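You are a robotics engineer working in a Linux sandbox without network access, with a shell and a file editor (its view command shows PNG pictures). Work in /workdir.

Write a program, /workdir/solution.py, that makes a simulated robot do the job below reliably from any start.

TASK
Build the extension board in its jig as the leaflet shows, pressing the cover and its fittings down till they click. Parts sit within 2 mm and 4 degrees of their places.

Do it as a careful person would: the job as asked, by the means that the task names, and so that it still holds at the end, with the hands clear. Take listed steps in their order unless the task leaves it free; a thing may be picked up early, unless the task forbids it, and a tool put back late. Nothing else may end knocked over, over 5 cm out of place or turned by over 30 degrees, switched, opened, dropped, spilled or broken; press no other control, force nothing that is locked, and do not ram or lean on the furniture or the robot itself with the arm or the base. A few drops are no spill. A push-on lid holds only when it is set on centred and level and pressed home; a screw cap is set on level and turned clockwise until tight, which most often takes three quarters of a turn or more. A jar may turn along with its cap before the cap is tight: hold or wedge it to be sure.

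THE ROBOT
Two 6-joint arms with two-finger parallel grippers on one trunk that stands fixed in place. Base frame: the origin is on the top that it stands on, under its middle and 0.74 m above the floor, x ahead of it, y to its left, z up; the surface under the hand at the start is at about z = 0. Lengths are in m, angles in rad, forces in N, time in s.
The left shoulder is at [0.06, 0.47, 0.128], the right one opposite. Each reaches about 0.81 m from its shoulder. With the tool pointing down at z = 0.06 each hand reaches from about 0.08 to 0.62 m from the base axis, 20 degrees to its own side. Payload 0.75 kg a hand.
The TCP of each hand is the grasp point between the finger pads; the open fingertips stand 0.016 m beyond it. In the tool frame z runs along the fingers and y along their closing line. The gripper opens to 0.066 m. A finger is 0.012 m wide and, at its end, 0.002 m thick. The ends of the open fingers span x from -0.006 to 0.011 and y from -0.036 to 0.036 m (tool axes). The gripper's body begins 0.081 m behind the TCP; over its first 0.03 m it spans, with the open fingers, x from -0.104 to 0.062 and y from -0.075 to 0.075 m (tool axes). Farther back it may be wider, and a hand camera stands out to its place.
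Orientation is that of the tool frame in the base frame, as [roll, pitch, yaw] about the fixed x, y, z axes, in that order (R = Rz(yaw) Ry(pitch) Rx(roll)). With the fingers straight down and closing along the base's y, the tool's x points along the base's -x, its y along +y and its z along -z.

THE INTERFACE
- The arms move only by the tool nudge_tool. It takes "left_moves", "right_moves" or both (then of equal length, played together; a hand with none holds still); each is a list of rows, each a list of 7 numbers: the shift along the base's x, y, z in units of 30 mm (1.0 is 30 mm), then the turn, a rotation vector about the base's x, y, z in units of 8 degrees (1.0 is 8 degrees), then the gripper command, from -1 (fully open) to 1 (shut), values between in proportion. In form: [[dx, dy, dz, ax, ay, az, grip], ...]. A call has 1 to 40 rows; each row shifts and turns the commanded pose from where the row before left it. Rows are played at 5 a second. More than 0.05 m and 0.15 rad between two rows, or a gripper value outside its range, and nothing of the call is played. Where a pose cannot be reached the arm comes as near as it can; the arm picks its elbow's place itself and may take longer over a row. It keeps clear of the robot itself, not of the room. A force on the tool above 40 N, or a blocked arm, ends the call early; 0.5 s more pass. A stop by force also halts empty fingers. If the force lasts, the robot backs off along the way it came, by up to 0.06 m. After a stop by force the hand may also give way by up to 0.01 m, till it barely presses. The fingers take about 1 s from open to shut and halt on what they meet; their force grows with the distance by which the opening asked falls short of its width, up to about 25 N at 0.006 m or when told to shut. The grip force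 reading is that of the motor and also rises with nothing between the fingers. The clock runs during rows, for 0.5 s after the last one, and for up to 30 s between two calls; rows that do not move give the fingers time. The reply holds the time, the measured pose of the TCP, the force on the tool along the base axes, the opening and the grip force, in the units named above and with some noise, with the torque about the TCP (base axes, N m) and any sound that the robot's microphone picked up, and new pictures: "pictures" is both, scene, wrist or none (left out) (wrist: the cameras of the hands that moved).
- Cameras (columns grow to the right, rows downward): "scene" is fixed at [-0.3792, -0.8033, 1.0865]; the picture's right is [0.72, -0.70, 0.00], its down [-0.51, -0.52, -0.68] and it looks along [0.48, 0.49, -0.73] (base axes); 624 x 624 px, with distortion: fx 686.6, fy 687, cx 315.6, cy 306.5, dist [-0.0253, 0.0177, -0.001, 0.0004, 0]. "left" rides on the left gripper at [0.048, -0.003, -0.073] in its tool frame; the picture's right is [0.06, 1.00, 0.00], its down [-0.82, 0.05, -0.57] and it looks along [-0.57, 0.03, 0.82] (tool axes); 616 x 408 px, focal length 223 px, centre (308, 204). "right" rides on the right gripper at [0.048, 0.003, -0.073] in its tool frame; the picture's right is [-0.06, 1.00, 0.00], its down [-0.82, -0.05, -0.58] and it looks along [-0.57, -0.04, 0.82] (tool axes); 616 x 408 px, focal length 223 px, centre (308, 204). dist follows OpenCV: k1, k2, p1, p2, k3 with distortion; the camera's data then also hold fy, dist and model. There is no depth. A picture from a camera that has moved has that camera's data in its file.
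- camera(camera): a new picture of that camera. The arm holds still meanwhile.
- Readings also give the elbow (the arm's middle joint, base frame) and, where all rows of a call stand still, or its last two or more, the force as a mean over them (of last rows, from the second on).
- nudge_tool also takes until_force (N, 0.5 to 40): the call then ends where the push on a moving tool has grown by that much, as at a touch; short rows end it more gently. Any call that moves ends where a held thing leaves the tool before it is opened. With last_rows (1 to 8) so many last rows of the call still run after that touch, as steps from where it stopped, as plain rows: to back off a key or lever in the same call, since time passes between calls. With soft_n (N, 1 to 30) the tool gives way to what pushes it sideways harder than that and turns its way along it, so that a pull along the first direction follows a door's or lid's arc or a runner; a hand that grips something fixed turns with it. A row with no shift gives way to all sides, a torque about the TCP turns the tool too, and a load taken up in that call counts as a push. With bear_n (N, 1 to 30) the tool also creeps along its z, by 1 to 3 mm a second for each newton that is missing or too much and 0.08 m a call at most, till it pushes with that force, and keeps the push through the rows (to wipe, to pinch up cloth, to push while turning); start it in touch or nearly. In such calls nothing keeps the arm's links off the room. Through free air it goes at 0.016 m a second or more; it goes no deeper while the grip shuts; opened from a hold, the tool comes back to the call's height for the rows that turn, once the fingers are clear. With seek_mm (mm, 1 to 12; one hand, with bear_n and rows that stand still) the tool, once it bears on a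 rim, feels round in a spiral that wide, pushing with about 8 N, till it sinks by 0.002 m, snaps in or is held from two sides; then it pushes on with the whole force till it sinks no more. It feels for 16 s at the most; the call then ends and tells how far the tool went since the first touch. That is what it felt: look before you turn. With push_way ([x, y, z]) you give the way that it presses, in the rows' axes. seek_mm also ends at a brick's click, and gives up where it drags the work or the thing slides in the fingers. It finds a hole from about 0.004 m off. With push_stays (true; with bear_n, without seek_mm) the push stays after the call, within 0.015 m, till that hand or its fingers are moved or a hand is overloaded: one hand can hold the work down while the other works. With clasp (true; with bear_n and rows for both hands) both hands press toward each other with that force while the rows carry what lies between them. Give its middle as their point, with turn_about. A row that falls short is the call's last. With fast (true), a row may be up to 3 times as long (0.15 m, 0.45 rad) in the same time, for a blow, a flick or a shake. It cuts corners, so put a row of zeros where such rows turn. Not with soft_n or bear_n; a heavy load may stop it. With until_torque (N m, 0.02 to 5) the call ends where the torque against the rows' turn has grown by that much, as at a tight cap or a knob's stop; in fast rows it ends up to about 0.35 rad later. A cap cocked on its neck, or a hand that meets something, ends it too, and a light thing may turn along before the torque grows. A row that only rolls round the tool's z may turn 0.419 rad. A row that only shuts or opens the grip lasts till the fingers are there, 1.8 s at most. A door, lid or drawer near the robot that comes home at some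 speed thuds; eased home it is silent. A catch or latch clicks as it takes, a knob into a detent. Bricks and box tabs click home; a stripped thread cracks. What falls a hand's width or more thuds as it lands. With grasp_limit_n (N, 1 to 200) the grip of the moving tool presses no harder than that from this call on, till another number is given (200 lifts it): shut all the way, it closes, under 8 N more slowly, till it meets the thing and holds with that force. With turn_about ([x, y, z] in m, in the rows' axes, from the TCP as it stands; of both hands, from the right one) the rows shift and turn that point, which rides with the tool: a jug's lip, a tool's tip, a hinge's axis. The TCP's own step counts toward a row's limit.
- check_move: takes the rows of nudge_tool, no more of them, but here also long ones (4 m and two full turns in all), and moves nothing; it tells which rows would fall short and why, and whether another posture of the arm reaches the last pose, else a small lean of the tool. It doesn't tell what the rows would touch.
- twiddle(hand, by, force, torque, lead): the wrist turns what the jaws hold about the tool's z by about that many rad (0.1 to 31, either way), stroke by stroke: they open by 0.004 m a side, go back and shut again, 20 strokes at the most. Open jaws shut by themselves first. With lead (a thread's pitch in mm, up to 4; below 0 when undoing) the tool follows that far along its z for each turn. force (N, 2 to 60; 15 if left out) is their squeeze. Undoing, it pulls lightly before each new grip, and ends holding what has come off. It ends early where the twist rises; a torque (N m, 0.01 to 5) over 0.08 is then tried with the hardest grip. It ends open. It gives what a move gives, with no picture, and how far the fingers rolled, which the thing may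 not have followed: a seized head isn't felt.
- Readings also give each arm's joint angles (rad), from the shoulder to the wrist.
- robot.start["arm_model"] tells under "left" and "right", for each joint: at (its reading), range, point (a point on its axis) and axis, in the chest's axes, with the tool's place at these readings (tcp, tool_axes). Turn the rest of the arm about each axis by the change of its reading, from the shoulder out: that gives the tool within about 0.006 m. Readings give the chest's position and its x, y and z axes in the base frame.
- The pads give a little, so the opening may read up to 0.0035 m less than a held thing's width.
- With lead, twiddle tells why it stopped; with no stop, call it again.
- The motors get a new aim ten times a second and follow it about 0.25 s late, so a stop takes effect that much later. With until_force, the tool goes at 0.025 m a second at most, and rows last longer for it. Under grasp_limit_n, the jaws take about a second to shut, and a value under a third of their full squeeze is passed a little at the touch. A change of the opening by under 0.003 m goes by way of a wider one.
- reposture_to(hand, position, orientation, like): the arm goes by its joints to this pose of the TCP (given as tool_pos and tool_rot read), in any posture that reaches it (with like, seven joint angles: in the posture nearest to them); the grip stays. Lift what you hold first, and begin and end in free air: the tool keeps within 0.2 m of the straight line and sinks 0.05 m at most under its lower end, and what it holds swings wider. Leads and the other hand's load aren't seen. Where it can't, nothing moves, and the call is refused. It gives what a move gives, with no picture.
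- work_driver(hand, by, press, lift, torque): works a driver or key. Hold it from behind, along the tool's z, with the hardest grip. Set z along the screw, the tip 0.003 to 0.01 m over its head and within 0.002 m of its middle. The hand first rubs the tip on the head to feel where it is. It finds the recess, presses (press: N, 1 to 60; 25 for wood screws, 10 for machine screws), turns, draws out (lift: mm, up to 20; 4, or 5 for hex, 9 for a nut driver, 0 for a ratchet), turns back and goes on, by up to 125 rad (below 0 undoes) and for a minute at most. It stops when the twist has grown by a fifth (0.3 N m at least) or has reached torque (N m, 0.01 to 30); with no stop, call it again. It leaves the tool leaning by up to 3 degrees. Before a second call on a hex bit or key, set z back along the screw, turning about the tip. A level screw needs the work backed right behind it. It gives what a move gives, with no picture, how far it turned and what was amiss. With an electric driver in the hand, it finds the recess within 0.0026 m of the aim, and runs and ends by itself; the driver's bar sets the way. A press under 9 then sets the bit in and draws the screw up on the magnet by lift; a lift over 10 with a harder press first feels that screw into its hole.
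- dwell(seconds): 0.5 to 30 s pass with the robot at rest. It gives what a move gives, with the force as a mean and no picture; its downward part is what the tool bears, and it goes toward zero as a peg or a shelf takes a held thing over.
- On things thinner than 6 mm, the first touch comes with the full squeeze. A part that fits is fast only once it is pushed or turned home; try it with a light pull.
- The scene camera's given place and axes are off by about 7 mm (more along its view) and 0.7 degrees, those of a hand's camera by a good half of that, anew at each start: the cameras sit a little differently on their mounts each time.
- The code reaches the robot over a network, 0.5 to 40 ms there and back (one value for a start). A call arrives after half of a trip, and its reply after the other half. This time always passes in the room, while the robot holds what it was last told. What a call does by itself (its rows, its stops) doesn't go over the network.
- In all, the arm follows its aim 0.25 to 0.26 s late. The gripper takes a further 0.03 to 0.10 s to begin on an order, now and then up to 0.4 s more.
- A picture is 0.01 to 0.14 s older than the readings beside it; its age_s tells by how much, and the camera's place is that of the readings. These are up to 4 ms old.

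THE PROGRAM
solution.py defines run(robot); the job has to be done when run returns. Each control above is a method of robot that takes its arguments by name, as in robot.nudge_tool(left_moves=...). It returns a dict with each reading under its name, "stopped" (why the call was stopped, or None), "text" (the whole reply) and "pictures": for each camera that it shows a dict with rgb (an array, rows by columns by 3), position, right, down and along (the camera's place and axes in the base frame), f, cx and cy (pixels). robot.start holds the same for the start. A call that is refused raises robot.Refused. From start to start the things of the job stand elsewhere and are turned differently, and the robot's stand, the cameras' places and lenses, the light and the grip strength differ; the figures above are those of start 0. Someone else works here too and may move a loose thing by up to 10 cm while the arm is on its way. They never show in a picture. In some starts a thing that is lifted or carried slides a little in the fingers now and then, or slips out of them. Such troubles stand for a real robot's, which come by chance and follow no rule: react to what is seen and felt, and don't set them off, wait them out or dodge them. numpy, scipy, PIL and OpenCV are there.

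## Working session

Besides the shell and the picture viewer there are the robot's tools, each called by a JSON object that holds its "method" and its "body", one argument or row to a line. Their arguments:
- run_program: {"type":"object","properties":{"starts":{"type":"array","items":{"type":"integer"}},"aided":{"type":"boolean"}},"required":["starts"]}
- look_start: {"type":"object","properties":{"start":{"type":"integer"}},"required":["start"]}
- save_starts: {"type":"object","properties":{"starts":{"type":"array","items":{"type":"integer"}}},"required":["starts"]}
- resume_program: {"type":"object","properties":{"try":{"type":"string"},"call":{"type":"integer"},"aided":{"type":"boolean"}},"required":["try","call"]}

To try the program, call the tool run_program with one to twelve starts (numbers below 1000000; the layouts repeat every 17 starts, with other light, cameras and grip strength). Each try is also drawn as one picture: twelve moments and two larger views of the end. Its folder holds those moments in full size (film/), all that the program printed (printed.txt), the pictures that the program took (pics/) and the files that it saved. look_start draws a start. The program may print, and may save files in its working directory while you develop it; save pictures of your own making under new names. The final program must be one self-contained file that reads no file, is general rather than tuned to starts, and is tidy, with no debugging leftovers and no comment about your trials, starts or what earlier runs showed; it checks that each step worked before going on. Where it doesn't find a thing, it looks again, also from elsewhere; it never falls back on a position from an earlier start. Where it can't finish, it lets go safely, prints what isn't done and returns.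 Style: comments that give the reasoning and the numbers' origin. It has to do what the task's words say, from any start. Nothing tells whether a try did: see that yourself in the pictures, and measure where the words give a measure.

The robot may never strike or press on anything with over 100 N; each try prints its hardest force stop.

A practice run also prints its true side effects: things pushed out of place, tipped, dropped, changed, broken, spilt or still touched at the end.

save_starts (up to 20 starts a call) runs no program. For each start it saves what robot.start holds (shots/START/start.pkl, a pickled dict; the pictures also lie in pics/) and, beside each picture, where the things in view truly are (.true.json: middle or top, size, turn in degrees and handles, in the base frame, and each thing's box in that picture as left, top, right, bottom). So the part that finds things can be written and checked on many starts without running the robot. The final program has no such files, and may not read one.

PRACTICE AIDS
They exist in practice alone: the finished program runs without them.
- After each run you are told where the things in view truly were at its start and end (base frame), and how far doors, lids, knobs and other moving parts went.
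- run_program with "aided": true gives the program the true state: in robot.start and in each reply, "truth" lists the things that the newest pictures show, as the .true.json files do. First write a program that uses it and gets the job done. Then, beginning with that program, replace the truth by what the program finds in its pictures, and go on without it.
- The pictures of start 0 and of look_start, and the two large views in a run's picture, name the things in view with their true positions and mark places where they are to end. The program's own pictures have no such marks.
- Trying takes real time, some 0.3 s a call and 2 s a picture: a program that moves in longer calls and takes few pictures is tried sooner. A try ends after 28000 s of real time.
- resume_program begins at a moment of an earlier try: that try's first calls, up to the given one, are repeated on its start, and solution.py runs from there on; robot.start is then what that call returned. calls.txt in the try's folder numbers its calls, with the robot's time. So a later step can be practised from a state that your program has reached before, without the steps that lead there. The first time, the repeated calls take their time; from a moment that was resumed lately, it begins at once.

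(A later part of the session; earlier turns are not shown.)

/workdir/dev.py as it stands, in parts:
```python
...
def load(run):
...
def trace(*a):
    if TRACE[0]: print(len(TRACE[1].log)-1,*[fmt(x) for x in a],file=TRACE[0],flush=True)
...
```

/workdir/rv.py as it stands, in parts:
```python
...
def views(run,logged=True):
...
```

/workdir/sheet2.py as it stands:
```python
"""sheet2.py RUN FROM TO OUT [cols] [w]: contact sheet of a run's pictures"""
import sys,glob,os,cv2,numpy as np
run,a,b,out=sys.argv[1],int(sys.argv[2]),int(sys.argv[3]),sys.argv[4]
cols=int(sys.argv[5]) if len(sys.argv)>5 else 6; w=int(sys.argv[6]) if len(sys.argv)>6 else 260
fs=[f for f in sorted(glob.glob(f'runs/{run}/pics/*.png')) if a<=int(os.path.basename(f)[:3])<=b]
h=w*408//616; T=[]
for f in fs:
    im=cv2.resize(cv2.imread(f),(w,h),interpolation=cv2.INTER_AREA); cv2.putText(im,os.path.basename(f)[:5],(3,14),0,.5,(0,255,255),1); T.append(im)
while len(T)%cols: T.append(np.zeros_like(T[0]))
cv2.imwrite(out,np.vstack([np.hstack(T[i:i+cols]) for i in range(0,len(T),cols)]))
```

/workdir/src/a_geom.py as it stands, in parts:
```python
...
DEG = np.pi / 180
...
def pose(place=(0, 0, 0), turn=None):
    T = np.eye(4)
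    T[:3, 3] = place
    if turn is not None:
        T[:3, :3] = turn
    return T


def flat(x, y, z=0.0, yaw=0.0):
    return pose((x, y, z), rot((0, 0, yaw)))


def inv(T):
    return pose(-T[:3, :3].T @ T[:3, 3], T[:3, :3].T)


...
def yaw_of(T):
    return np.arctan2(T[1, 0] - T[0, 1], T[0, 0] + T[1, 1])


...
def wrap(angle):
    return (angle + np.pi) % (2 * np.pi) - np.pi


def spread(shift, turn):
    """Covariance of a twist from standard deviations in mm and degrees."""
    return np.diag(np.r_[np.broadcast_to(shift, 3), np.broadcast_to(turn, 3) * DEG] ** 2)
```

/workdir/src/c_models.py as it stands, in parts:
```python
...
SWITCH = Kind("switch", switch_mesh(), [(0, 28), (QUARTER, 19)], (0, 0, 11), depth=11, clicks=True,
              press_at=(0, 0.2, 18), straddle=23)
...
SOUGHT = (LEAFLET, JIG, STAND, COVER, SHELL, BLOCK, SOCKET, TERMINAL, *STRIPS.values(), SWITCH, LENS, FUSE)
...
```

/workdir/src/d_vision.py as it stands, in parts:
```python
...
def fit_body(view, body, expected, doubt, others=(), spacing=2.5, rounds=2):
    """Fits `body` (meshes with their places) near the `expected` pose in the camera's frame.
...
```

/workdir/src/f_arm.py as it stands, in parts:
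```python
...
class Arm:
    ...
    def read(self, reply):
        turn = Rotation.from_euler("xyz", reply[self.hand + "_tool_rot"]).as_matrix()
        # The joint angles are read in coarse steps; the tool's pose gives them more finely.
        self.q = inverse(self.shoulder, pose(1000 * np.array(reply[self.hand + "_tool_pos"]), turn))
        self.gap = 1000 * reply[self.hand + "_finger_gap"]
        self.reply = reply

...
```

```bash
cd /workdir && sed -n 483,610p runs/053_start306/trace.txt | cut -c1-200; sed -n 83,93p src/c_models.py; sed -n 128,199p src/c_models.py; python sheet2.py 053_start306 320 420 /tmp/a.png 5 320
```

```text
268 == switch 378.30
270 fit switch 0 0.74 0.72 139 4.19 [215.3 300.8 0.0]
270 plan switch left 0.63 44 [216.0 299.9 0.0] [-4.0 0.0 -26.5 0.0 0.0 0.0] [250.5 54.1 39.5]
271 fit switch 0 0.75 0.61 114 4.65 [214.4 300.9 0.0]
271 reject pilot lens 0 0.88 0.05 41 0.33 [389.9 478.9 0.0]
271 plan switch left -0.37 44 [215.2 299.8 0.0] [-4.0 0.0 -26.5 0.0 0.0 0.0] [250.5 54.1 39.5]
272 fit switch 0 0.70 0.63 145 5.54 [214.8 300.8 0.0]
272 plan switch left -0.37 44 [215.5 299.4 0.0] [-4.0 0.0 -26.5 0.0 0.0 0.0] [250.5 54.1 39.5]
273 home [-0.1 -0.7 -0.4] 0.52
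276 grasp 26.90 [0.0 0.8 0.6 -0.1 -0.0 0.5] [-0.5 1.6 0.1 -0.6 0.0 0.0]
277 hand 0.56 0.57 124 [-0.1 -0.0 0.2 0.0 -0.3 0.1] [-0.2 -0.0 0.5 0.0 -1.4 0.0] 26.90
277 truth [-1.2 0.4 1.0 0.1 0.0 0.1]
278 hand 0.54 0.55 122 [0.0 -0.0 0.2 0.0 -0.1 -0.1] [-0.2 -0.1 0.6 0.0 -0.4 -0.1] 26.90
278 truth [-1.2 1.2 0.1 -0.0 0.0 0.2]
278 reg 0.62 1069 [-0.7 0.0 0.4 -0.0 -0.1 -0.0]
278 board 0.64 696 [-0.3 -0.5 0.3 0.0 0.1 0.0]
279 hand 0.58 0.56 123 [0.1 -0.0 0.2 -0.0 -0.0 0.1] [-0.1 -0.1 0.5 0.0 -0.2 0.1] 26.90
279 truth [-0.4 0.9 0.2 0.2 0.0 0.0]
279 reg 0.62 1072 [-0.2 -0.1 0.7 -0.1 -0.3 -0.0]
279 board 0.64 729 [-0.4 -0.6 0.3 0.0 0.1 0.1]
280 home [0.9 0.7 0.0] 0.23
281 home [1.1 -0.3 1.1] 0.24
282 home [0.1 0.6 -1.2] 0.23
283 home [-0.7 -0.7 0.9] 0.22
284 home [0.4 0.2 0.6] 0.31
284 over [0.2 -0.4 13.9 -0.1 0.1 -0.3]
287 in [0.6 -0.0 6.6 0.1 -0.3 -0.2] () [-0.1 1.4 0.8 0.3 0.0 0.4]
289 reg 0.58 1327 [0.0 -0.1 0.3 -0.1 -0.2 -0.0]
289 board 0.58 961 [-0.5 -0.7 0.3 0.1 0.1 0.0]
289 seat switch 0.40 0.48 125 [1.3 3.1 6.7] [1.5 -2.1 3.4 0.5 0.4 -0.5] [0.8 -0.8 5.3 5.7 0.8 -1.2]
289 truth [-2.2 0.9 6.7 0.2 9.0 0.1]
290 reg 0.57 1052 [-0.3 0.5 0.1 -0.0 -0.1 0.1]
290 board 0.54 820 [-0.8 -0.6 0.3 0.0 0.0 0.1]
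290 seat switch 0.14 0.53 107 [1.9 3.2 8.3] [0.5 -1.3 1.4 0.3 0.1 0.1] [1.6 -0.8 6.9 6.0 0.3 -0.8]
290 truth [-2.5 0.5 6.9 0.0 9.0 0.1]
292 reg 0.45 976 [0.2 -0.2 0.2 -0.0 -0.1 -0.2]
292 board 0.45 788 [-0.8 -0.8 0.1 -0.0 0.0 0.0]
292 seat switch 0.17 0.61 133 [2.4 2.3 8.5] [-0.4 0.4 1.2 -0.1 -0.1 0.0] [-1.4 0.5 6.6 7.0 -2.2 0.9]
292 truth [-2.3 1.0 6.9 0.3 9.0 0.1]
293 reg 0.58 902 [0.4 -0.2 0.5 -0.2 -0.2 -0.0]
293 board 0.56 616 [-0.6 -0.9 0.6 -0.1 -0.0 -0.0]
295 home [0.8 0.2 -1.4] 0.21
296 home [-0.2 -0.9 -0.4] 0.38
297 home [0.9 0.8 -0.6] 0.05
298 home [0.3 -0.3 0.3] 0.10
302 press 3 [0.9 -0.3 3.6] () 23.50
303 press 7 [0.9 -0.2 3.5] () 23.50
304 press 11 [0.9 -0.2 3.4] () 23.50
305 press 16 [0.9 -0.2 3.2] () 23.50
306 press 0 [0.9 -0.1 3.5] () 23.50
307 press 7 [0.9 -0.2 3.4] () 23.50
308 press 16 [0.8 -0.2 3.2] () 23.50
309 press 22 [0.9 -0.1 3.2] () 23.50
311 EV setback switch press the switch does not click
311 == switch 767.10
313 reg 0.63 608 [0.7 0.6 1.1 -0.3 -0.3 -0.1]
313 board 0.68 386 [-0.5 -0.9 0.3 0.0 -0.0 -0.2]
313 fit switch 0 0.48 0.52 123 0.65 [248.0 51.3 51.4]
314 reg 0.60 933 [-0.2 0.6 0.0 -0.6 -0.1 0.2]
314 board 0.61 688 [-0.8 -0.7 0.3 0.3 0.0 -0.3]
314 fit switch 0 0.52 0.43 127 2.02 [247.4 62.7 50.4]
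314 fit switch 0 0.64 0.43 127 1.25 [248.4 61.6 50.4]
314 fit switch 0 0.53 0.37 118 1.05 [246.8 64.5 50.4]
314 reject switch 1 0.39 0.16 123 1.77 [259.9 78.3 64.2]
314 reject switch 2 0.27 0.35 84 3.21 [249.1 66.0 72.1]
314 reject switch 4 0.37 0.43 56 3.18 [251.2 71.4 59.7]
314 reject switch 5 0.29 0.22 133 2.50 [259.0 53.5 59.7]
314 plan switch left 3.82 26 [252.8 53.1 44.5] [0.0 -0.7 -28.0 9.4 -9.4 89.6] [251.4 54.5 39.3]
315 reg 0.62 1941 [0.2 0.7 0.2 -0.0 0.1 0.1]
315 board 0.63 1453 [-0.8 -0.5 -0.1 0.1 -0.0 -0.3]
315 fit switch 0 0.46 0.60 90 0.89 [247.9 54.5 50.1]
315 fit switch 0 0.46 0.49 115 0.16 [249.7 53.5 50.1]
315 reject switch 1 0.35 0.34 89 3.16 [263.6 52.5 63.9]
315 reject switch 3 0.29 0.39 93 3.74 [264.6 52.4 63.9]
315 reject switch 4 0.26 0.18 81 1.65 [260.5 44.5 59.4]
315 plan switch left 3.38 26 [252.5 53.8 41.6] [0.0 -1.0 -28.5 -14.1 -14.1 -89.2] [251.5 54.0 39.2]
316 reg 0.57 1990 [0.2 -0.0 0.3 -0.2 -0.0 0.2]
316 board 0.56 1474 [-0.8 -0.7 -0.0 -0.3 -0.1 -0.3]
316 fit switch 0 0.37 0.57 120 0.95 [250.9 55.0 50.2]
316 reject switch 0 0.38 0.41 165 0.61 [249.7 52.4 50.2]
316 reject switch 1 0.33 0.31 130 3.49 [268.6 54.2 64.1]
316 fit switch 3 0.31 0.53 83 4.83 [265.6 54.9 64.1]
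316 reject switch 4 0.27 0.22 116 2.38 [260.3 45.3 59.5]
316 plan switch left 2.71 26 [252.7 53.8 43.7] [-0.0 0.7 -28.0 -9.4 -9.4 -89.6] [251.0 54.0 39.1]
317 home [0.0 -0.9 0.8] 0.36
320 grasp 17.80 [0.6 -0.0 1.3 -0.1 -0.1 0.1] [-0.5 1.1 1.3 179.8 20.0 22.8]
321 hand 0.49 0.49 89 [0.1 -0.0 0.0 0.0 0.1 -0.2] [0.0 0.0 0.3 0.0 0.2 -0.2] 17.80
321 truth [0.4 0.7 1.2 -179.6 20.0 22.7]
322 hand 0.47 0.45 106 [-0.1 0.0 -0.0 0.0 0.1 0.1] [0.1 0.0 -0.3 -0.0 0.5 0.0] 17.80
322 truth [-1.6 0.6 0.8 -179.8 3.0 1.2]
322 reg 0.50 2076 [0.8 0.1 0.8 0.1 0.1 0.2]
322 board 0.55 1627 [-0.4 -0.5 -0.3 0.1 -0.1 -0.3]
323 hand 0.50 0.50 91 [-0.1 -0.1 -0.0 0.0 0.1 -0.0] [0.0 -0.0 -0.2 0.0 0.4 0.0] 17.80
323 truth [-2.1 0.1 1.1 -179.3 2.0 0.1]
323 reg 0.46 1860 [0.8 -0.1 0.5 0.1 -0.0 -0.0]
323 board 0.50 1347 [-0.1 -0.3 -0.2 0.2 -0.1 -0.1]
324 home [1.9 0.9 1.5] 0.60
325 home [0.8 0.8 1.5] 0.24
326 home [0.7 0.3 -0.7] 0.15
327 home [0.6 -0.5 0.4] 0.10
328 home [0.1 0.0 0.6] 0.07
328 over [0.0 -0.1 13.9 0.0 0.0 -0.1]
332 in [-0.3 1.1 4.5 0.3 -0.5 0.0] () [-1.6 0.7 0.4 -179.7 3.0 0.8]
334 reg 0.47 1872 [0.6 0.3 0.4 0.1 0.0 -0.0]
334 board 0.48 1591 [0.0 -0.2 -0.0 0.2 -0.0 -0.0]
334 seat switch 0.53 0.56 123 [0.4 0.2 5.0] [-0.3 0.7 3.7 -0.1 -0.1 0.1] [0.0 -0.1 4.6 -0.7 -1.1 0.2]
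334 truth [-1.1 1.1 4.8 -179.8 3.0 0.3]
335 reg 0.57 1178 [0.5 0.1 0.1 -0.1 -0.2 0.1]
335 board 0.58 822 [-0.0 -0.1 0.2 0.0 0.1 -0.0]
337 home [0.7 0.2 -1.3] 0.14
338 home [0.0 -0.3 0.7] 0.25
341 press 3 [0.4 1.4 5.1] () 22.80
342 press 7 [0.1 1.2 2.2] (snap) 22.80
344 == pilot lens 844.70
344 plan pilot lens left 0.59 28 [403.3 490.3 -0.0] [-2.0 3.5 -24.5 0.0 0.0 -60.0] [264.7 82.9 41.1]
345 fit pilot lens 0 0.76 0.59 27 3.06 [402.1 490.2 0.0]
345 fit pilot lens 0 0.75 0.59 27 3.05 [402.1 490.2 0.0]
345 reject pilot lens 1 0.46 0.33 39 2.07 [415.4 490.8 6.0]
345 reject pilot lens 2 0.46 0.25 38 1.52 [405.1 490.6 20.7]
345 plan pilot lens left -0.41 28 [403.0 490.5 0.0] [-2.0 3.5 -24.5 0.0 0.0 -60.0] [264.7 82.9 41.1]
346 fit pilot lens 0 0.66 0.53 40 3.38 [399.5 491.5 0.0]
346 fit pilot lens 0 0.66 0.54 40 3.41 [398.9 491.3 0.0]
346 reject pilot lens 1 0.44 0.33 48 2.28 [414.3 489.3 6.0]
346 reject pilot lens 2 0.39 0.21 49 1.50 [405.2 490.5 20.7]
346 plan pilot lens left -0.41 28 [403.0 490.3 0.0] [-2.0 3.5 -24.5 0.0 0.0 -60.0] [264.7 82.9 41.1]
347 home [-0.1 0.3 -0.3] 0.27
351 grasp 11.00 [-1.1 0.8 0.3 0.0 -0.2 0.4] [-2.0 1.7 -0.3 -0.0 1.0 0.0]
352 hand 0.67 0.72 23 [-0.1 -0.0 -0.1 0.0 -0.1 -0.0] [0.1 0.0 -0.9 -0.0 -2.3 0.0] 11.00


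def switch_mesh():
    m = Mesh(gloss=0.25)
    m.box(14, 22, 0, 11, DARK)
    m.solid([oblong(18.6, 27.7, z, radius=1.2) for z in (11, 18)], DARK)
    rocker = oblong(12.2, 20.2, 20.3, 0, -0.4)
    rocker[:, 2] += 1.45 * np.sign(rocker[:, 1])
    m.solid([oblong(12.2, 20.2, 18, 0, -0.4), rocker], RED)
    return m.done()

    m.face(leaning(oblong(420, 306, 0, 0, 153)), 0.85 * WHITE, jigs)
    return m.done()


def finger_mesh(side):
    """A finger's blade in the tool's frame, with the inner side of its tip at y = 0."""
    m, rings = Mesh(), []
    for z, front, back, inner, outer in ((-43, 20.4, -22.3, 5.9, 27.5), (15, 9.0, -0.9, -0.1, 1.7)):
        ring = np.array([[front, outer, z], [back, outer, z], [back, inner, z], [front, inner, z]])
        rings.append((ring * [1, side, 1])[::side])
    m.solid(rings, 0.6 * DARK)
    m.done().sharp[:] = False  # its dark faces cannot be told apart: only the outline is of use
    return m


FINGERS = {side: finger_mesh(side) for side in (1, -1)}
FINGERTIP = np.array([4.0, 0, 15.5])  # midway between the middles of both tips, in the tool's frame


class Kind:
    """What is known about one sort of thing.

    grips: (turn of the closing line from the part's y, width there); grip_at: where the fingertips
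    go; slide: how far along x the grip may be moved; turns: turns about z that leave it the same;
    depth: how far it goes into its place; clicks: whether it has to be pressed home; press_at:
    where, if not on the middle of its top; straddle: how far apart the fingers are then, along y.
    """

    def __init__(self, name, mesh, grips=(), grip_at=(0, 0, 0), slide=0, turns=1, depth=0,
                 clicks=False, press_at=None, straddle=0):
        self.name, self.mesh, self.grips, self.grip_at = name, mesh, grips, np.array(grip_at, float)
        self.slide, self.turns, self.depth, self.clicks = slide, turns, depth, clicks
        self.body = [(mesh, np.eye(4))]
        self.symmetries = [flat(0, 0, 0, 2 * np.pi * k / turns) for k in range(turns)]
        self.top = mesh.high[2]
        self.press_at, self.straddle = press_at or (0, 0, self.top), straddle
        self.radius = np.linalg.norm(np.maximum(mesh.high, -mesh.low)[:2])
        # Any higher than this over its place, it may be standing on the rim; a long one with one end.
        self.proud = depth - 4 if self.radius < 50 else depth / 2 - 0.5
        self.gauge = 35 < (mesh.high - mesh.low)[1] < 120  # broad and level, so of use for the calibration


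QUARTER = np.pi / 2
ROUND = 12  # a round part is tried at this many turns
JIG, LEAFLET = Kind("jig", jig_mesh()), Kind("leaflet", leaflet_mesh())
STAND, BLOCK = Kind("strip stand", stand_mesh(), turns=2), Kind("small parts stand", block_mesh(), turns=2)
# The fingertips stay 1 to 3 mm over whatever the part comes to rest in.
SHELL = Kind("shell", shell_mesh(), [(0, 58)], (0, 0, 3), slide=40, depth=8)
COVER = Kind("cover", cover_mesh(), [(0, 58)], (0, 0, 11), slide=40, depth=10, clicks=True,
             press_at=(-16, 0, 28))  # on a bar between two windows
STRIPS = {name: Kind(name + " strip", strip_mesh(name), [(0, 8)], (TABS[name], 0, 14.5),
                     turns=1 if TABS[name] else 2, depth=RECESS) for name in CHANNELS}
TERMINAL = Kind("terminal block", terminal_mesh(), [(0, 32), (QUARTER, 18)], (0, 0, 9.5),
                turns=2, depth=RECESS)
SOCKET = Kind("socket", socket_mesh(), [(0, 46), (QUARTER, 40)], (0, 0, 11), depth=11, clicks=True)
# A push on the sloping rocker would tilt the switch, and a catch holds a part as it finds it. So a
# finger presses on each end of its frame, with 2 mm to spare toward the rocker's high end and the edge.
SWITCH = Kind("switch", switch_mesh(), [(0, 28), (QUARTER, 19)], (0, 0, 11), depth=11, clicks=True,
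              press_at=(0, 0.2, 18), straddle=23)
LENS = Kind("pilot lens", turned_mesh(3.6, ((5.9, 9), (5.9, 18), (3.6, 20.7)), 0.9 * WHITE, YELLOW),
            [(k * np.pi / 6, 12) for k in range(6)], (0, 0, 9), turns=ROUND, depth=9, clicks=True)
FUSE = Kind("fuse holder", turned_mesh(4.4, ((6.9, 9), (6.9, 20.8)), STEEL, DARK),
            [(k * np.pi / 6, 14) for k in range(6)], (0, 0, 9), turns=ROUND, depth=9, clicks=True)

# The leaflet's steps in their order: each part with its place in the jig's frame.
STEPS = ([(SHELL, flat(0, 0, JIG_TOP))]
         + [(STRIPS[name], flat(30, y, SHELL_TOP - RECESS)) for name, y in CHANNELS.items()]
         + [(TERMINAL, flat(-92, 0, SHELL_TOP - RECESS)), (COVER, flat(0, 0, SHELL_TOP))]
         + [(kind, flat(x, y, COVER_TOP - kind.depth)) for kind, x, y in
            [(SOCKET, x, 0) for x in WINDOWS] + [(SWITCH, -79, 0), (LENS, -109, 13.5), (FUSE, -109, -13.5)]])
# Large things are sought first, so that no piece of them is taken for a small one.
SOUGHT = (LEAFLET, JIG, STAND, COVER, SHELL, BLOCK, SOCKET, TERMINAL, *STRIPS.values(), SWITCH, LENS, FUSE)
```

View /tmp/a.png

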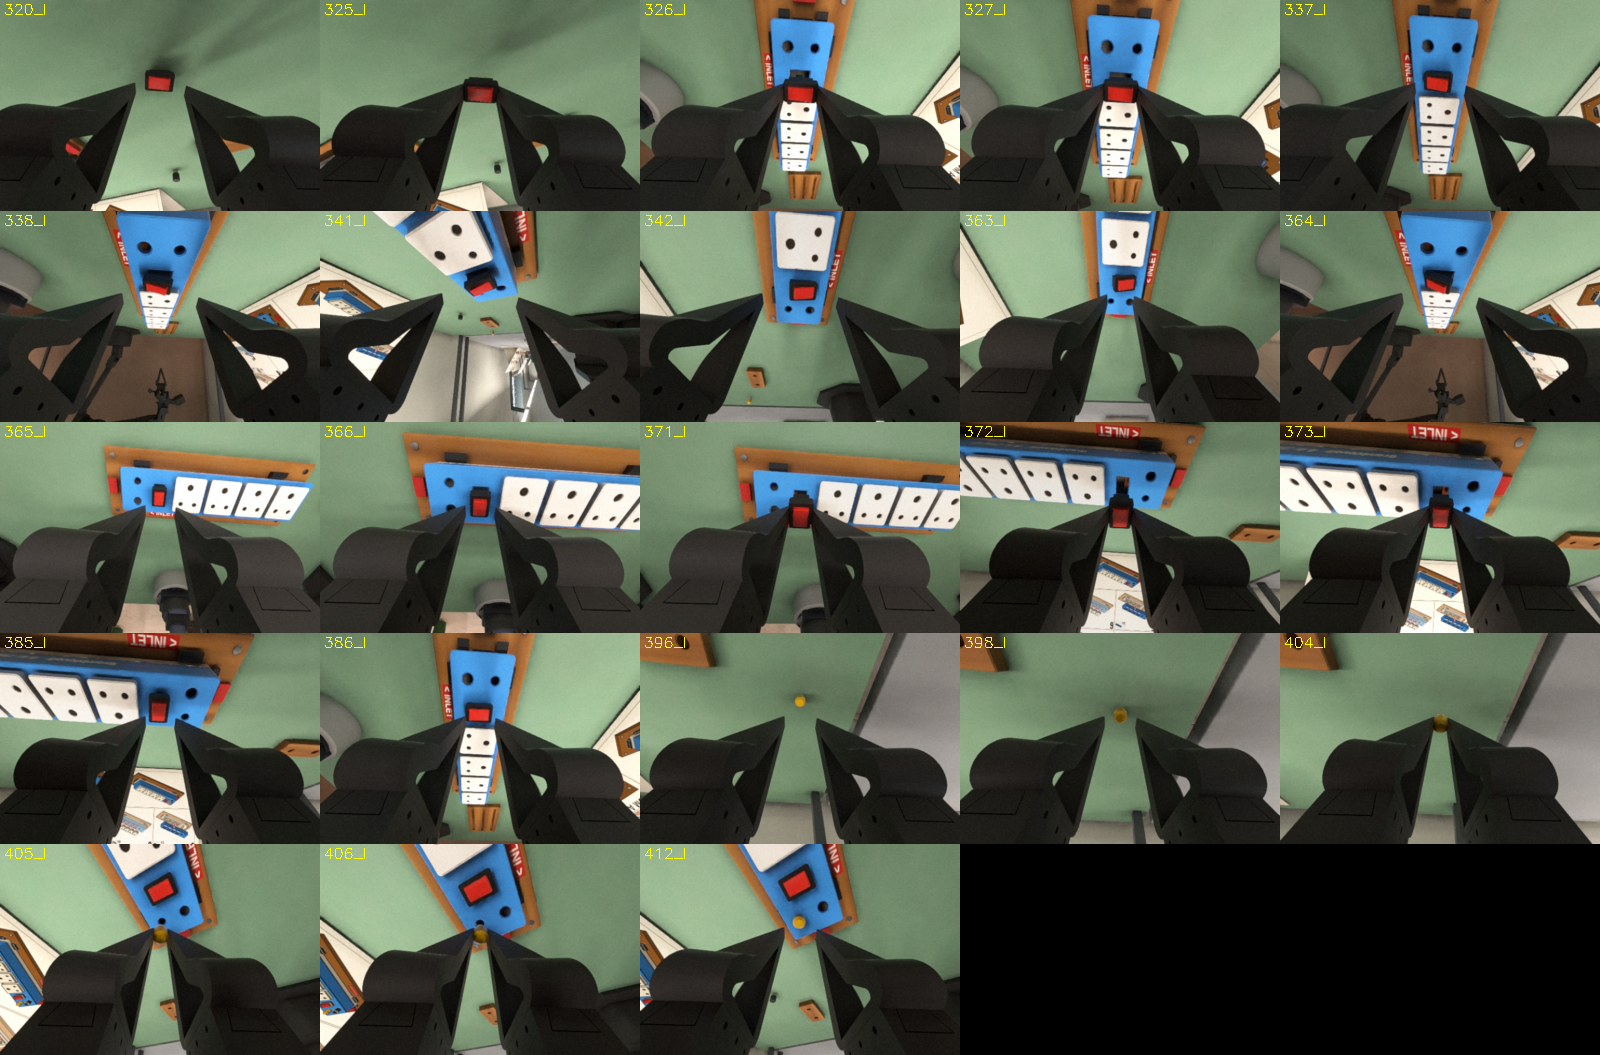

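```bash
cd /workdir && cat > sw4.py <<'E'
"""per aided run: switch lead at pick, release offset, truth after release, presses, final yaw"""
import sys,glob,os,re,pickle
for p in sys.argv[1:]:
  for d in sorted(glob.glob(f'runs/{p}*')):
    if not os.path.exists(d+'/trace.txt'): continue
    L=open(d+'/trace.txt').read().split('\n'); on=False; out=[]; lead=None
    for i,l in enumerate(L):
        w=l.split()
        if len(w)<2: continue
        if w[1]=='==': on=w[2]=='switch'
        if not on: continue
        if w[1]=='fit' and w[2]=='switch': lead=w[7]
        if w[1]=='grasp': out.append('lead '+str(lead)+' w'+w[2][:2])
        if w[1]=='in':
            v=re.findall(r'\[([^\]]*)\]',l); out.append('in '+' '.join(v[0].split()[:3])+(' |'+' '.join(v[1].split()[:3]) if len(v)>1 else ''))
        if w[1]=='seat':
            v=re.findall(r'\[([^\]]*)\]',L[i+1]); 
            if v and not any(o.startswith('T') for o in out[-1:]): t=v[0].split(); out.append('T z%s t%s y%s'%(t[2],t[4],t[3]))
        if w[1]=='EV' and w[2] in('setback','blocked'): out.append(w[2].upper())
    if any('T' in o for o in out): print(os.path.basename(d)[:3]+os.path.basename(d)[9:],*out,sep='; ')
E
ls runs | cut -c1-3 | sort -u | tail -22 | tr '\n' ' '; python sw4.py 04 05 | cut -c1-190; sed -n '/def lower/,/def holds/p' src/f_arm.py
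```

```text
032 033 034 035 036 037 038 039 040 041 042 043 044 045 046 047 048 049 050 051 052 053 041122; lead 4.04 w26; in 0.2 0.5 6.5 |-0.6 2.9 -1.6; T z4.9 t1.0 y1.1
041123; lead 3.53 w26; in 0.6 0.6 5.8 |-8.2 -0.6 0.5; T z6.4 t1.0 y0.1
041124; lead 1.50 w26; in 0.5 0.4 5.6 |-1.9 -2.1 0.2; T z5.8 t1.0 y-0.4
041125; lead 4.42 w26; in 0.9 0.9 4.5 |6.6 1.1 1.1; T z5.8 t1.0 y0.6
041127; lead 2.24 w27; in 0.0 0.7 4.9 |0.6 -2.6 0.7; T z5.5 t0.0 y-0.5
041128; lead 3.30 w27; in 0.7 0.3 3.6 |-1.0 3.5 1.2; T z4.7 t0.0 y0.3
041129; lead 3.79 w26; in 1.2 1.1 3.8 |0.3 -0.2 0.8; T z4.8 t0.0 y0.4
041130; lead 7.44 w26; in 0.0 1.1 8.7 |-3.7 -1.6 0.9; in 0.1 1.5 1.8 |-3.2 -2.4 0.8; T z2.4 t1.0 y-0.0
041131; lead 2.79 w26; in -0.1 0.4 4.9 |0.1 2.1 0.6; T z5.6 t1.0 y0.5
041160; lead 3.48 w26; in 0.5 0.7 3.3 |-2.7 -0.9 0.3; T z3.7 t0.0 y0.5
043203; lead 3.65 w26; in 0.6 0.4 4.7 |-2.6 1.9 1.2; T z5.9 t1.0 y-0.2
050112; lead 4.49 w26; in 0.3 1.0 4.6 |-0.2 -0.1 0.1; T z4.9 t1.0 y0.2
050115; lead 4.55 w26; in -0.4 0.5 4.8 |4.8 3.2 -0.1; T z4.7 t0.0 y0.1
050122; lead 4.61 w26; in -0.1 0.1 7.0 |0.0 3.2 -2.0; T z4.9 t1.0 y1.0
050125; lead 4.15 w26; in 0.8 0.4 3.3 |6.3 0.8 0.2; T z3.6 t0.0 y0.4
050127; lead 3.41 w27; in 0.1 0.6 4.6 |1.7 -1.1 -0.1; T z4.7 t1.0 y-0.6
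050129; lead 2.56 w26; in 0.6 0.6 4.4 |0.2 -0.2 0.2; T z4.9 t1.0 y0.2
050130; lead 7.97 w26; in 0.0 1.0 8.7 |-2.8 -2.1 -0.1; in 0.5 1.6 1.2 |-3.4 -2.5 0.5; T z1.3 t1.0 y-0.9
050206; lead 2.93 w26; in 0.6 0.7 4.5 |1.1 5.2 0.4; T z4.7 t1.0 y-0.1
051116; lead 4.42 w26; in 0.1 1.2 5.1 |4.0 -0.8 0.7; T z5.7 t1.0 y0.5
051124; lead 0.66 w26; in -0.3 0.3 5.7 |-1.9 -3.5 -0.6; T z5.0 t0.0 y-0.1
051126; lead 2.65 w26; in -0.1 0.3 4.6 |-2.0 -0.0 0.1; T z5.1 t0.0 y0.3
051127; lead 3.70 w27; in 0.0 0.5 5.0 |-0.6 -0.9 -0.1; T z4.9 t0.0 y-0.6
051128; lead 3.63 w27; in 0.2 0.6 4.8 |-0.8 3.0 -1.2; T z3.9 t1.0 y0.4
051160; lead 3.33 w26; in 0.2 0.5 4.1 |-3.1 0.3 0.5; T z4.9 t1.0 y0.5
053306; lead 5.54 w26; in 0.6 -0.0 6.6 |-0.1 1.4 0.8; T z6.7 t9.0 y0.2; SETBACK; lead 4.83 w17; in -0.3 1.1 4.5 |-1.6 0.7 0.4; T z4.8 t3.0 y-179.8
053307; lead 3.25 w26; in 0.6 0.8 7.8 |-1.0 1.4 0.9; in 1.9 1.2 1.1 |-0.5 1.7 1.6; T z2.9 t0.0 y-0.2
    def lower(self, depth, lead=6):
        """Goes straight down by `depth` mm and tells how many are left if something stops it.

        The aim leads by `lead` mm at most, and presses with a little under 1 N for each.
        """
        top, start, asked, went = self.tool[2, 3], forward(self.shoulder, self.aim), 0, 0
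        while depth - went > 0.4 and asked - went < lead - 1.5:
            step = min(depth - went + 0.2, lead - (asked - went))
            sunk = asked + np.linspace(0, step, int(step / 1.5) + 2)[1:]
            self.play([inverse(self.shoulder, pose(-Z * s) @ start) for s in sunk], 1)
            asked, went = asked + step, top - self.tool[2, 3]
        return depth - went

    def seek(self):
        """Has the robot feel round for the hole under the held part and push the part down it."""
        why = self.nudge([[0] * 6] * 2, bear_n=5, seek_mm=4, push_way=[0, 0, -1])
        trace('EV seek', why and why[24:60], self.reply.get(f'the {self.hand} tool went since the first touch'))  #dev
        # The search can end with 10 N of side load, under which the hand would spring aside as it opens.
        # A stop at a light touch takes that load off.
        self.nudge([[0, 0, -0.08, 0, 0, 0]] * 6, until_force=2)
        trace('EV eased', self.reply['stopped'] and 'stop', self.reply[self.hand + '_contact_force'])  #dev
        self.aim, self.ways, self.adrift = self.q - sag(self.q), np.zeros(6), True

    def pushed(self, aim, force):
        """An aim changed so that the joints' springs add a force straight down at the fingertips."""
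        screws = []
        tip = carry(self.tool_at(self.q, screws), FINGERTIP)
        return aim + np.array(screws) @ np.r_[-Z, np.cross(tip, -Z)] * force / STIFFNESS

    def grip(self, opening, picture=False):
        """The fingers take a second for their whole way and may start late; a row lasts 0.2 s."""
        rows = 2 + int(5 * abs(opening - self.opening) / WIDEST)
        self.opening = opening
        self.play([], rows, picture)

    def view(self, fingers=False):
        """A picture from here, less what the gripper hides (but for `fingers`, its blades)."""
        if self.hand not in (self.reply.get("pictures") or ()):
            self.play([], 1, picture=True)
        view = View(self.reply["pictures"][self.hand], self.tool @ self.mount)
        view.arm, view.q = self, self.q
        mask = np.zeros(view.hidden.shape, np.uint8)
        hulls = [carriage_corners(self.gap, side) for side in FINGERS]
        if not fingers:
            hulls += [carry(place, mesh.corners) for mesh, place in finger_body(self.gap)]
        for corners in hulls:
            uv = np.clip(view.project(carry(inv(self.mount), corners)), -3000, 3000)
            cv2.fillConvexPoly(mask, cv2.convexHull(uv.round().astype(np.int32)), 1)
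        view.hidden = cv2.dilate(mask, np.ones((5, 5), np.uint8)) > 0
        return view
```

```bash
cd /workdir && cat > sw5.py <<'E'
"""per aided run: sequence of the switch's lead up to the grasp"""
import sys,glob,os,re
for p in sys.argv[1:]:
  for d in sorted(glob.glob(f'runs/{p}*')):
    if not os.path.exists(d+'/trace.txt'): continue
    L=open(d+'/trace.txt').read().split('\n'); on=False; out=[]; pre='-'; yaw=None
    for i,l in enumerate(L):
        w=l.split()
        if len(w)<3: continue
        if w[1]=='==':
            on=w[2]=='switch'
        if w[1]=='fit' and w[2]=='switch' and w[3]=='0':
            if on: out.append(w[7])
            else: pre=w[7]
        if on and w[1]=='grasp':
            v=re.findall(r'\[([^\]]*)\]',l); yaw=v[1].split()[3] if len(v)>1 else None; break
    if yaw: print(os.path.basename(d)[:3]+'_'+os.path.basename(d)[9:],pre,'|',*out,'WRONG' if abs(float(yaw))>90 else '',end=';  ')
E
python sw5.py 03 04 05; echo; sed -n '/^def plan_transfer/,/^def [a-oq-z]/p' src/h_room.py
```

```text
030_48 2.82 | 3.94 4.26 5.00 ;  030_50 1.69 | 3.21 3.81 4.86 ;  030_54 2.20 | 3.38 3.61 4.18 ;  030_55 0.26 | 1.51 1.90 2.76 ;  030_56 0.86 | 0.11 0.53 0.16 0.38 0.81 ;  030_57 0.83 | 1.87 2.27 2.98 ;  030_58 0.80 | 2.12 2.56 3.86 ;  030_59 1.05 | 2.02 2.51 2.98 ;  030_60 1.29 | 2.25 2.51 2.94 ;  030_61 1.47 | 2.22 2.52 3.02 ;  030_62 5.37 | 6.54 7.09 8.02 ;  030_63 1.26 | 2.46 2.86 3.61 ;  031_64 1.38 | 3.17 3.65 4.42 ;  031_65 2.36 | 3.18 3.83 4.97 ;  031_66 0.35 | 1.09 1.43 2.09 ;  031_67 1.93 | 3.10 3.51 4.05 ;  031_68 1.71 | 2.18 2.63 3.48 ;  031_69 1.42 | 2.64 3.10 3.72 ;  031_70 0.08 | 1.27 1.54 2.67 ;  031_71 2.76 | 3.62 3.79 4.31 ;  033_72 1.09 | 2.32 3.00 4.05 ;  033_73 0.49 | 0.30 0.79 1.10 ;  033_74 5.37 | 6.21 6.59 7.41 ;  033_75 0.72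 | 0.58 1.56 1.99 2.81 ;  033_76 0.57 | 2.12 2.64 3.56 ;  033_77 0.55 | 1.47 1.78 2.25 ;  033_78 0.98 | 1.59 2.14 2.76 ;  033_79 2.79 | 4.28 4.54 5.39 ;  034_75 0.12 | 0.82 1.29 2.19 ;  034_76 0.61 | 1.92 2.17 3.12 ;  034_77 0.78 | 0.62 1.32 1.91 2.52 ;  034_78 2.32 | 2.85 3.30 3.98 ;  034_80 4.68 | 5.58 5.99 6.79 ;  034_81 4.13 | 5.58 6.04 6.73 ;  035_109 0.97 | 2.25 2.75 3.55 ;  035_58 0.84 | 2.01 2.48 3.55 ;  035_75 0.16 | 1.17 1.67 2.64 ;  035_92 0.77 | 1.99 2.50 3.12 ;  036_110 3.56 | 4.78 5.20 6.05 ;  036_111 1.13 | 1.84 2.08 2.38 ;  036_112 1.62 | 2.46 2.82 3.62 ;  036_113 3.65 | 4.79 5.24 6.21 ;  036_114 2.07 | 2.80 3.32 4.06 ;  036_115 2.62 | 3.77 4.08 4.61 ;  036_116 1.57 | 3.26 3.84 4.53 ;  036_117 0.62 | 2.75 3.09 4.08 ;  036_118 1.88 | 3.43 3.63 4.26 ;  036_120 0.11 | 1.10 1.34 1.82 ;  036_121 1.02 | 2.26 2.80 3.62 ;  038_119 0.51 | 0.71 1.14 2.29 ;  038_126 0.71 | 1.61 2.02 2.50 ;  038_136 2.04 | 2.22 2.73 3.70 ;  038_143 0.07 | 1.23 1.46 2.16 ;  038_153 2.27 | 2.74 3.21 4.28 ;  038_75 1.42 | 2.56 3.10 4.12 ;  041_122 1.71 | 3.01 3.42 4.04 ;  041_123 0.88 | 2.22 2.79 3.53 ;  041_124 0.32 | 0.65 0.91 1.50 ;  041_125 1.67 | 3.24 3.65 4.42 ;  041_127 0.01 | 1.34 1.56 2.24 ;  041_128 1.70 | 2.80 3.05 3.30 ;  041_129 1.78 | 2.80 3.16 3.79 ;  041_130 4.87 | 6.07 6.47 7.44 ;  041_131 0.71 | 1.35 1.96 2.79 ;  041_160 0.75 | 2.06 2.56 3.48 ;  043_203 1.46 | 2.55 2.91 3.65 ;  050_112 2.47 | 3.32 3.73 4.49 ;  050_115 2.85 | 3.93 4.22 4.55 ;  050_122 2.23 | 3.52 3.94 4.61 ;  050_125 1.45 | 3.01 3.42 4.15 ;  050_127 0.83 | 2.32 2.67 3.41 ;  050_129 0.12 | 1.40 1.89 2.56 ;  050_130 5.17 | 6.43 6.70 7.97 ;  050_206 0.31 | 1.56 2.19 2.93 ;  051_116 2.06 | 3.24 3.59 4.42 ;  051_124 0.33 | 0.08 0.16 0.66 ;  051_126 0.77 | 1.65 2.03 2.65 ;  051_127 1.34 | 2.71 3.05 3.70 ;  051_128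 1.85 | 2.92 3.22 3.63 ;  051_160 0.55 | 1.78 2.37 3.33 ;  053_306 1.64 | 4.19 4.65 5.54 ;  053_307 1.23 | 2.06 2.55 3.25 ;  
def plan_transfer(arms, thing, targets, obstacles, kept=None):
    """The best way to bring a thing to one of `targets`.

    A change from the `kept` one needs new pictures. These scatter more for a fallen part, so the
    change has to gain more there.
    """
    options = []
    for arm, grasp in itertools.product(arms, grasps_of(thing.kind, thing.rest.upright)):
        tool = thing.T @ grasp.tool
        cost = grasp.cost + strain(arm, tool)
        if kept and arm is kept.arm and (apart(tool, kept.tool) < [15, 10 * DEG]).all():
            cost -= 1 if thing.rest.upright else 4
        if cost < np.inf:
            options += [(cost + strain(arm, T @ grasp.tool), arm, grasp, T) for T in targets]

    taking = functools.cache(lambda grasp: obstacles.opening(thing.T @ grasp.tool, grasp.width))
    best = NO_TRANSFER
    for cost, arm, grasp, T in sorted(options, key=lambda option: option[0]):
        if cost >= best.cost:
            break
        cost += taking(grasp)[0]
        if cost < best.cost:
            cost += obstacles.opening(raised(T, 2.5 * thing.kind.clicks) @ grasp.tool, grasp.width)[0]
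        if cost < best.cost:
            best = Transfer(cost, arm, grasp, thing.T @ grasp.tool, taking(grasp)[1], T)
    return best
```

```bash
cd /workdir && cat rv.py hs.py | cut -c1-220; grep -n "switch" runs/051_start124/trace.txt | grep -v reject | cut -c1-120 | head; sed -n '/^def fit_body/,/^def [a-z]/p' src/d_vision.py | head -90
```

```text
"""Views of a logged run, with the calibration that the run had (or none)."""
from vis import *
from h_room import *
from lay import truth,shot_truth,KIND
class R: pass
def arms_of(L):
    r=R(); r.start=L[0][2]; return [Arm(r,h) for h in('left','right')]
def views(run,logged=True):
    L=dev.load(run); arms=arms_of(L)
    for i,(n,k,r,note) in enumerate(L):
        for j,a in enumerate(arms):
            if a.hand in (r.get('pictures') or {}):
                a.read(r)
                if logged and i+1<len(L) and L[i+1][3]: a.offsets,a.mount,_,a.stand=(*L[i+1][3][3][j],np.eye(4))[:4]
                v=a.view(); v.i,v.note,v.reply=i,note,r; yield v
import sys,glob,re,numpy as np
rows=[]
for p in sys.argv[1:]:
  for d in sorted(glob.glob(f'runs/{p}*/trace.txt')):
    kind=None; L=open(d).read().splitlines(); first=None
    for j,l in enumerate(L):
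        m=re.match(r'\d+ == (\D+) ',l)
        if m: kind=m[1]
        if ' grasp ' in l: first=None
        if re.match(r'\d+ hand ',l) and 'strip' in kind:
            v=[float(x) for x in re.findall(r'-?\d+\.?\d*',l)]
            sl='EV slid' in L[j+1]; t=L[j+1+sl]
            tv=[float(x) for x in re.findall(r'-?\d+\.?\d*',t)][1:]
            if len(tv)<6: continue
            rows.append((d.split('/')[1],int(v[0]),kind,v[1],v[2],v[10:16],sl,tv))
for k in('red strip','green strip','black strip'):
    r=[x for x in rows if x[2]==k and x[7][4]<=1.5 and x[7][5]<1.5 and not x[6]]
    print(k,len(r),'gain pct',np.percentile([x[4]-x[3] for x in r],[50,90,99,100]).round(2),'pivot',np.percentile([x[5][4] for x in r],[1,10,50,90,99]).round(1),'z',np.percentile([x[5][2] for x in r],[1,10,50,90,99]).rou
for x in rows:
    if x[6] or x[7][4]>=3: print(x[0],x[1],x[2][:3],x[3],x[4],'x,z,piv',x[5][0],x[5][2],x[5][4],'SLID' if x[6] else '    ','dz',x[7][2],'tilt true/bel',x[7][4],x[7][5])
71:16 fit switch 0 0.70 0.44 59 0.23 [202.8 234.4 0.0]
72:16 new switch 0 1.19 [200.5 235.9 -0.1]
79:17 fit switch 0 0.76 0.46 96 0.33 [202.2 235.7 0.0]
428:258 == switch 379.90
429:259 fit switch 0 0.60 0.62 119 0.08 [196.3 235.3 0.0]
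430:259 plan switch left 0.65 44 [198.3 236.3 0.0] [-4.0 0.0 -26.5 0.0 0.0 0.0] [302.3 6.8 39.3]
432:262 fit switch 0 0.83 0.45 114 0.16 [197.8 235.9 0.0]
433:262 plan switch left -0.28 44 [199.2 235.8 0.0] [4.0 0.0 -26.5 -0.0 -0.0 -180.0] [302.3 6.8 39.3]
434:263 fit switch 0 0.80 0.47 149 0.66 [200.0 235.3 0.0]
435:263 plan switch left -0.28 44 [199.2 236.0 0.0] [4.0 0.0 -26.5 -0.0 -0.0 -180.0] [302.3 6.8 39.3]
def fit_body(view, body, expected, doubt, others=(), spacing=2.5, rounds=2):
    """Fits `body` (meshes with their places) near the `expected` pose in the camera's frame.

    `doubt` is the covariance of that pose as a twist in the body's frame, and `others` are meshes
    with poses in the camera's frame that hide the body or show behind it.
    """
    others, stiffness, fit = list(others), np.linalg.inv(doubt), Fit(expected)
    root = np.linalg.cholesky((doubt + doubt.T) / 2)
    middle = np.mean([carry(place, (m.low + m.high) / 2) for m, place in body], 0)
    blur = np.sqrt(np.linalg.eigvalsh(doubt[:3, :3])[-1]) * view.f / np.linalg.norm(carry(expected, middle))
    edges = Edges(view, body, expected, others, np.clip(3 * blur + 3, 5, 30), spacing, 250)
    if edges.count < 8:
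        return fit
    # Many poses are tried on the score curves at once, in ever smaller clouds round the best.
    J = edges.offsets(expected)[1] @ root
    random, best = np.random.default_rng(0), np.zeros((1, 6))
    scale = max(np.sqrt((J ** 2).sum(1).mean()), 0.5)
    for size in (1.3, 0.5, 0.2, 0.08):
        if size < 1 and size * scale < 0.4:
            break
        tried = np.vstack([best, best[np.arange(900) % len(best)] + size * random.normal(size=(900, 6))])
        slack = int(np.clip(0.5 * size * scale / STEP, 1, 7))
        curves = ndimage.gaussian_filter1d(ndimage.maximum_filter1d(edges.score, slack, 1), slack / 2, 1)
        at = np.round(tried @ J.T / STEP).astype(int) + edges.reach
        curves = np.pad(curves, ((0, 0), (1, 1)))
        merit = curves[np.arange(edges.count), np.clip(at + 1, 0, 2 * edges.reach + 2)] @ edges.vote / edges.vote.sum()
        best = tried[np.argsort(0.003 * (tried ** 2).sum(1) - merit)[:12]]
    fit = max((settle(edges, expected @ from_twist(root @ guess), expected, stiffness, (2, 1.5, 1, 0.7))
               for guess in best[:3]), key=lambda f: f.quality - 0.003 * f.surprise)
    for _ in range(rounds):
        edges = Edges(view, body, fit.T, others, 4, spacing)
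        if edges.count < 8:
            return Fit(expected)
        fit = settle(edges, fit.T, expected, stiffness, (1.5, 1, 0.7, 0.5, 0.5))
    return fit
```

```bash
cd /workdir && export OMP_NUM_THREADS=1 && sed -n 1,40p lay.py | cut -c1-200; grep -n "note" dev.py | cut -c1-220
```

```text
import sys,json; sys.path.insert(0,'/workdir/src')
sys.path.insert(0,"/workdir"); from d_vision import *
KIND={'white lower shell':SHELL,'red contact strip':STRIPS['red'],'green contact strip':STRIPS['green'],'black contact strip':STRIPS['black'],'terminal block':TERMINAL,'blue cover':COVER,'socket inser
def truth(things):
    out=[]
    for t in things:
        if t['name'] not in KIND: continue
        k=KIND[t['name']]; T=flat(t['centre'][0]*1000,t['centre'][1]*1000,t['foot_top_z'][0]*1000,t['yaw']*DEG)
        if k is SHELL: T=T@flat(1.5,0)
        if k is LEAFLET: T=T@flat(0,-96.5)
        out.append((k,T))
        if k is BLOCK: out.append((JIG,flat(T[0,3]-105,T[1,3]-370,0,-90*DEG)))
    return out
def shot_truth(s):
    out={}
    for c in('scene','left','right'):
        for t in json.load(open(f'/workdir/shots/{s}/pics/000_{c}.true.json'))['things']: out[t['name'],tuple(t['centre'])]=t
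    return truth(out.values())
def plan(items,k=0.3,W=(-150,800),H=(-750,750)):
    im=np.full((int((W[1]-W[0])*k),int((H[1]-H[0])*k),3),(110,140,110),np.uint8)
    px=lambda p:np.round(np.c_[(H[1]-p[:,1])*k,(W[1]-p[:,0])*k]).astype(np.int32)
    for c,r in(((60,470),105),((60,-470),105),((0,0),50)): cv2.circle(im,tuple(px(np.array([c]))[0].tolist()),int(r*k),(40,40,40),-1)
    for kind,T in sorted(items,key=lambda i:i[1][2,3]+(i[0].top if i[0] is not LEAFLET else 0)):
        for f,c,n in sorted(zip(kind.mesh.faces,kind.mesh.colours,kind.mesh.normals),key=lambda a:a[0][0][:,2].mean()):
            if n[2]>.3: cv2.fillConvexPoly(im,px(carry(T,f[0])),c[::-1].tolist())
    return im
if __name__=='__main__':
    ims=[]
    for s in range(17):
        im=plan(shot_truth(s),.27); cv2.putText(im,str(s),(3,18),0,.6,(0,0,0),2); ims.append(cv2.copyMakeBorder(im,1,1,1,1,0))
    while len(ims)%4: ims.append(ims[0]*0)
    cv2.imwrite('v/a.png',np.vstack([np.hstack(ims[i:i+4]) for i in range(0,len(ims),4)]))
5:        s._r=robot; s.Refused=robot.Refused; s.start=robot.start; s.log=[('start',{},s._slim(robot.start),None)]; s.note=None
17:            s.log.append((n,copy.deepcopy(k),s._slim(r),copy.deepcopy(s.note() if callable(s.note) else s.note))); return r
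64:        robot.note=lambda:(s.kind,s.phase,[(x.kind.name,x.T.copy(),x.seat) for x in s.room.things],[(a.offsets,a.mount,a.held and a.held[1],a.stand) for a in s.arms])
```

```bash
cd /workdir && export OMP_NUM_THREADS=1 && cat > sw6.py <<'E'
"""evidence for the switch's direction in each picture of its step"""
import sys,glob,os; from rv import *
FL=flat(0,0,0,np.pi)
for p in sys.argv[1:]:
  for d in sorted(glob.glob(f'runs/{p}*')):
    L=dev.load(d[5:]); out=[]
    for v in views(d[5:]):
        if not v.note or v.note[0]!='switch': continue
        nx=L[v.i+1][3]; T=[t for n,t,s in nx[2] if n=='switch']
        if not T: continue
        T=T[0]; tr=[t for t in v.reply.get('truth') or () if t['name']=='switch module']
        if tr and abs(wrap(yaw_of(T)-tr[0]['yaw']*DEG))>2: T=T@FL
        ph=v.note[1]
        if ph=='verify': T=T@pose(4.5*Z)
        others=[(KIND_.mesh,inv(v.camera)@t) for n,t,s in nx[2] if n!='switch' for KIND_ in SOUGHT if KIND_.name==n]
        if v.arm.gap<20: v.toplight=.1
        f=[fit_body(v,SWITCH.body,inv(v.camera)@T@t,spread((1,1,1),(.4,.4,1)),others) for t in(np.eye(4),FL)]
        out.append('%s %.1f'%(ph[:2],f[0].quality*f[0].count**.5-f[1].quality*f[1].count**.5))
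    print(d[5:8]+d[14:],*out,sep=', ',flush=True)
E
timeout 560 python sw6.py 051 050 053 041_start12 033_start73 030_start56
```

```text
051116, si 1.1, ho 0.4, cl 0.5, li 0.8, ca 0.8, ne 0.9, ve 0.8, pr 0.5
051124, si 0.5, ho 0.2, cl 0.5, li 0.4, ca 0.7, ne 0.8, ve 0.6, pr 0.7
051126, si 0.8, ho 0.3, cl 0.6, li 0.9, ca 0.8, ne 0.4, ve 0.4, pr 0.4
051127, si 1.6, ho 0.3, cl 0.7, li 0.4, ca 1.0, ne 0.9, ve 0.9, pr 0.5
051128, si 1.0, ho 0.2, cl 0.4, li 0.4, ca 1.0, ne 0.9, ve 0.6, pr 0.6
051160, si 1.2, ho 0.5, cl 0.9, li 1.1, ca 0.7, ne 0.7, ve 0.9, pr 0.7
050112, si 0.4, ho 0.4, cl 0.8, li 1.5, ca 1.2, ne 1.1, ve 1.1, pr 1.1
050115, si 1.1, ho 0.3, cl 0.2, li 0.1, ca 0.3, ne 0.5, ve 0.8, pr 0.3
050122, si 1.2, ho 0.4, cl 0.7, li 0.7, ca 0.9, ne 0.9, ve 0.5, pr 0.4
050125, si 1.5, ho 0.4, cl 1.0, li 1.6, ca 1.4, ne 1.2, ve 0.5, pr 0.7
050127, si 1.7, ho 0.3, cl 0.7, li 0.8, ca 1.1, ne 0.7, ve 0.8, pr 0.7
050129, si 1.3, ho 0.4, cl 0.6, li 0.8, ca 0.9, ne 0.5, ve 0.8, pr 0.8
050130, si 1.4, ho 0.4, cl 1.1, li 1.3, ca 0.5, ne 1.0, ve 0.9, pr 0.5
050206, si 1.3, ho 0.6, cl 0.9, li 0.9, ca 0.6, ne 1.0, ve 0.9, pr 0.7
053306, si 2.5, ho 0.3, cl 0.8, li 0.7, ca 0.9, ne 1.0, ve 0.9, ve 1.4, ve 1.5, pr 1.0, re 0.7, si 0.4, ho -1.0, cl -1.2, li -0.7, ca -0.6, ne -0.9, ve -0.5, pr 0.7
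053307, si 0.8, ho 0.4, cl 0.8, li 0.8, ca 0.8, ne 0.8, ve 0.8, pr 0.7
041122, si 1.1, ho 0.5, cl 0.6, li 0.7, ca 0.9, ne 0.9, ve 0.5
041123, si 1.2, ho 0.5, cl 0.9, li 1.1, ca 1.5, ne 1.2, ve 1.1
041124, si 0.9, ho 0.2, cl 0.5, li 0.7, ca 0.7, ne 1.1, ve 0.9
041125, si 1.6, ho 0.5, cl 0.7, li 1.4, ca 1.4, ne 1.5, ve 0.9
041127, si 1.5, ho 0.2, cl 0.5, li 0.6, ca 0.8, ne 0.6, ve 0.9
041128, si 1.2, ho 0.3, cl 0.3, li 0.4, ca 0.7, ne 0.6, ve 0.5
041129, si 1.0, ho 0.4, cl 0.5, li 0.8, ca 0.9, ne 0.9, ve 0.9
03373, si 0.8, ho 0.4, cl 0.3, li 0.9, ca 0.7, ne 0.7, ve 0.8
03056, si 0.9, ho 0.2, cl 0.7, ho 0.8, cl 0.5, li 1.0, ca 1.2, ne 1.1, ve 0.5
```

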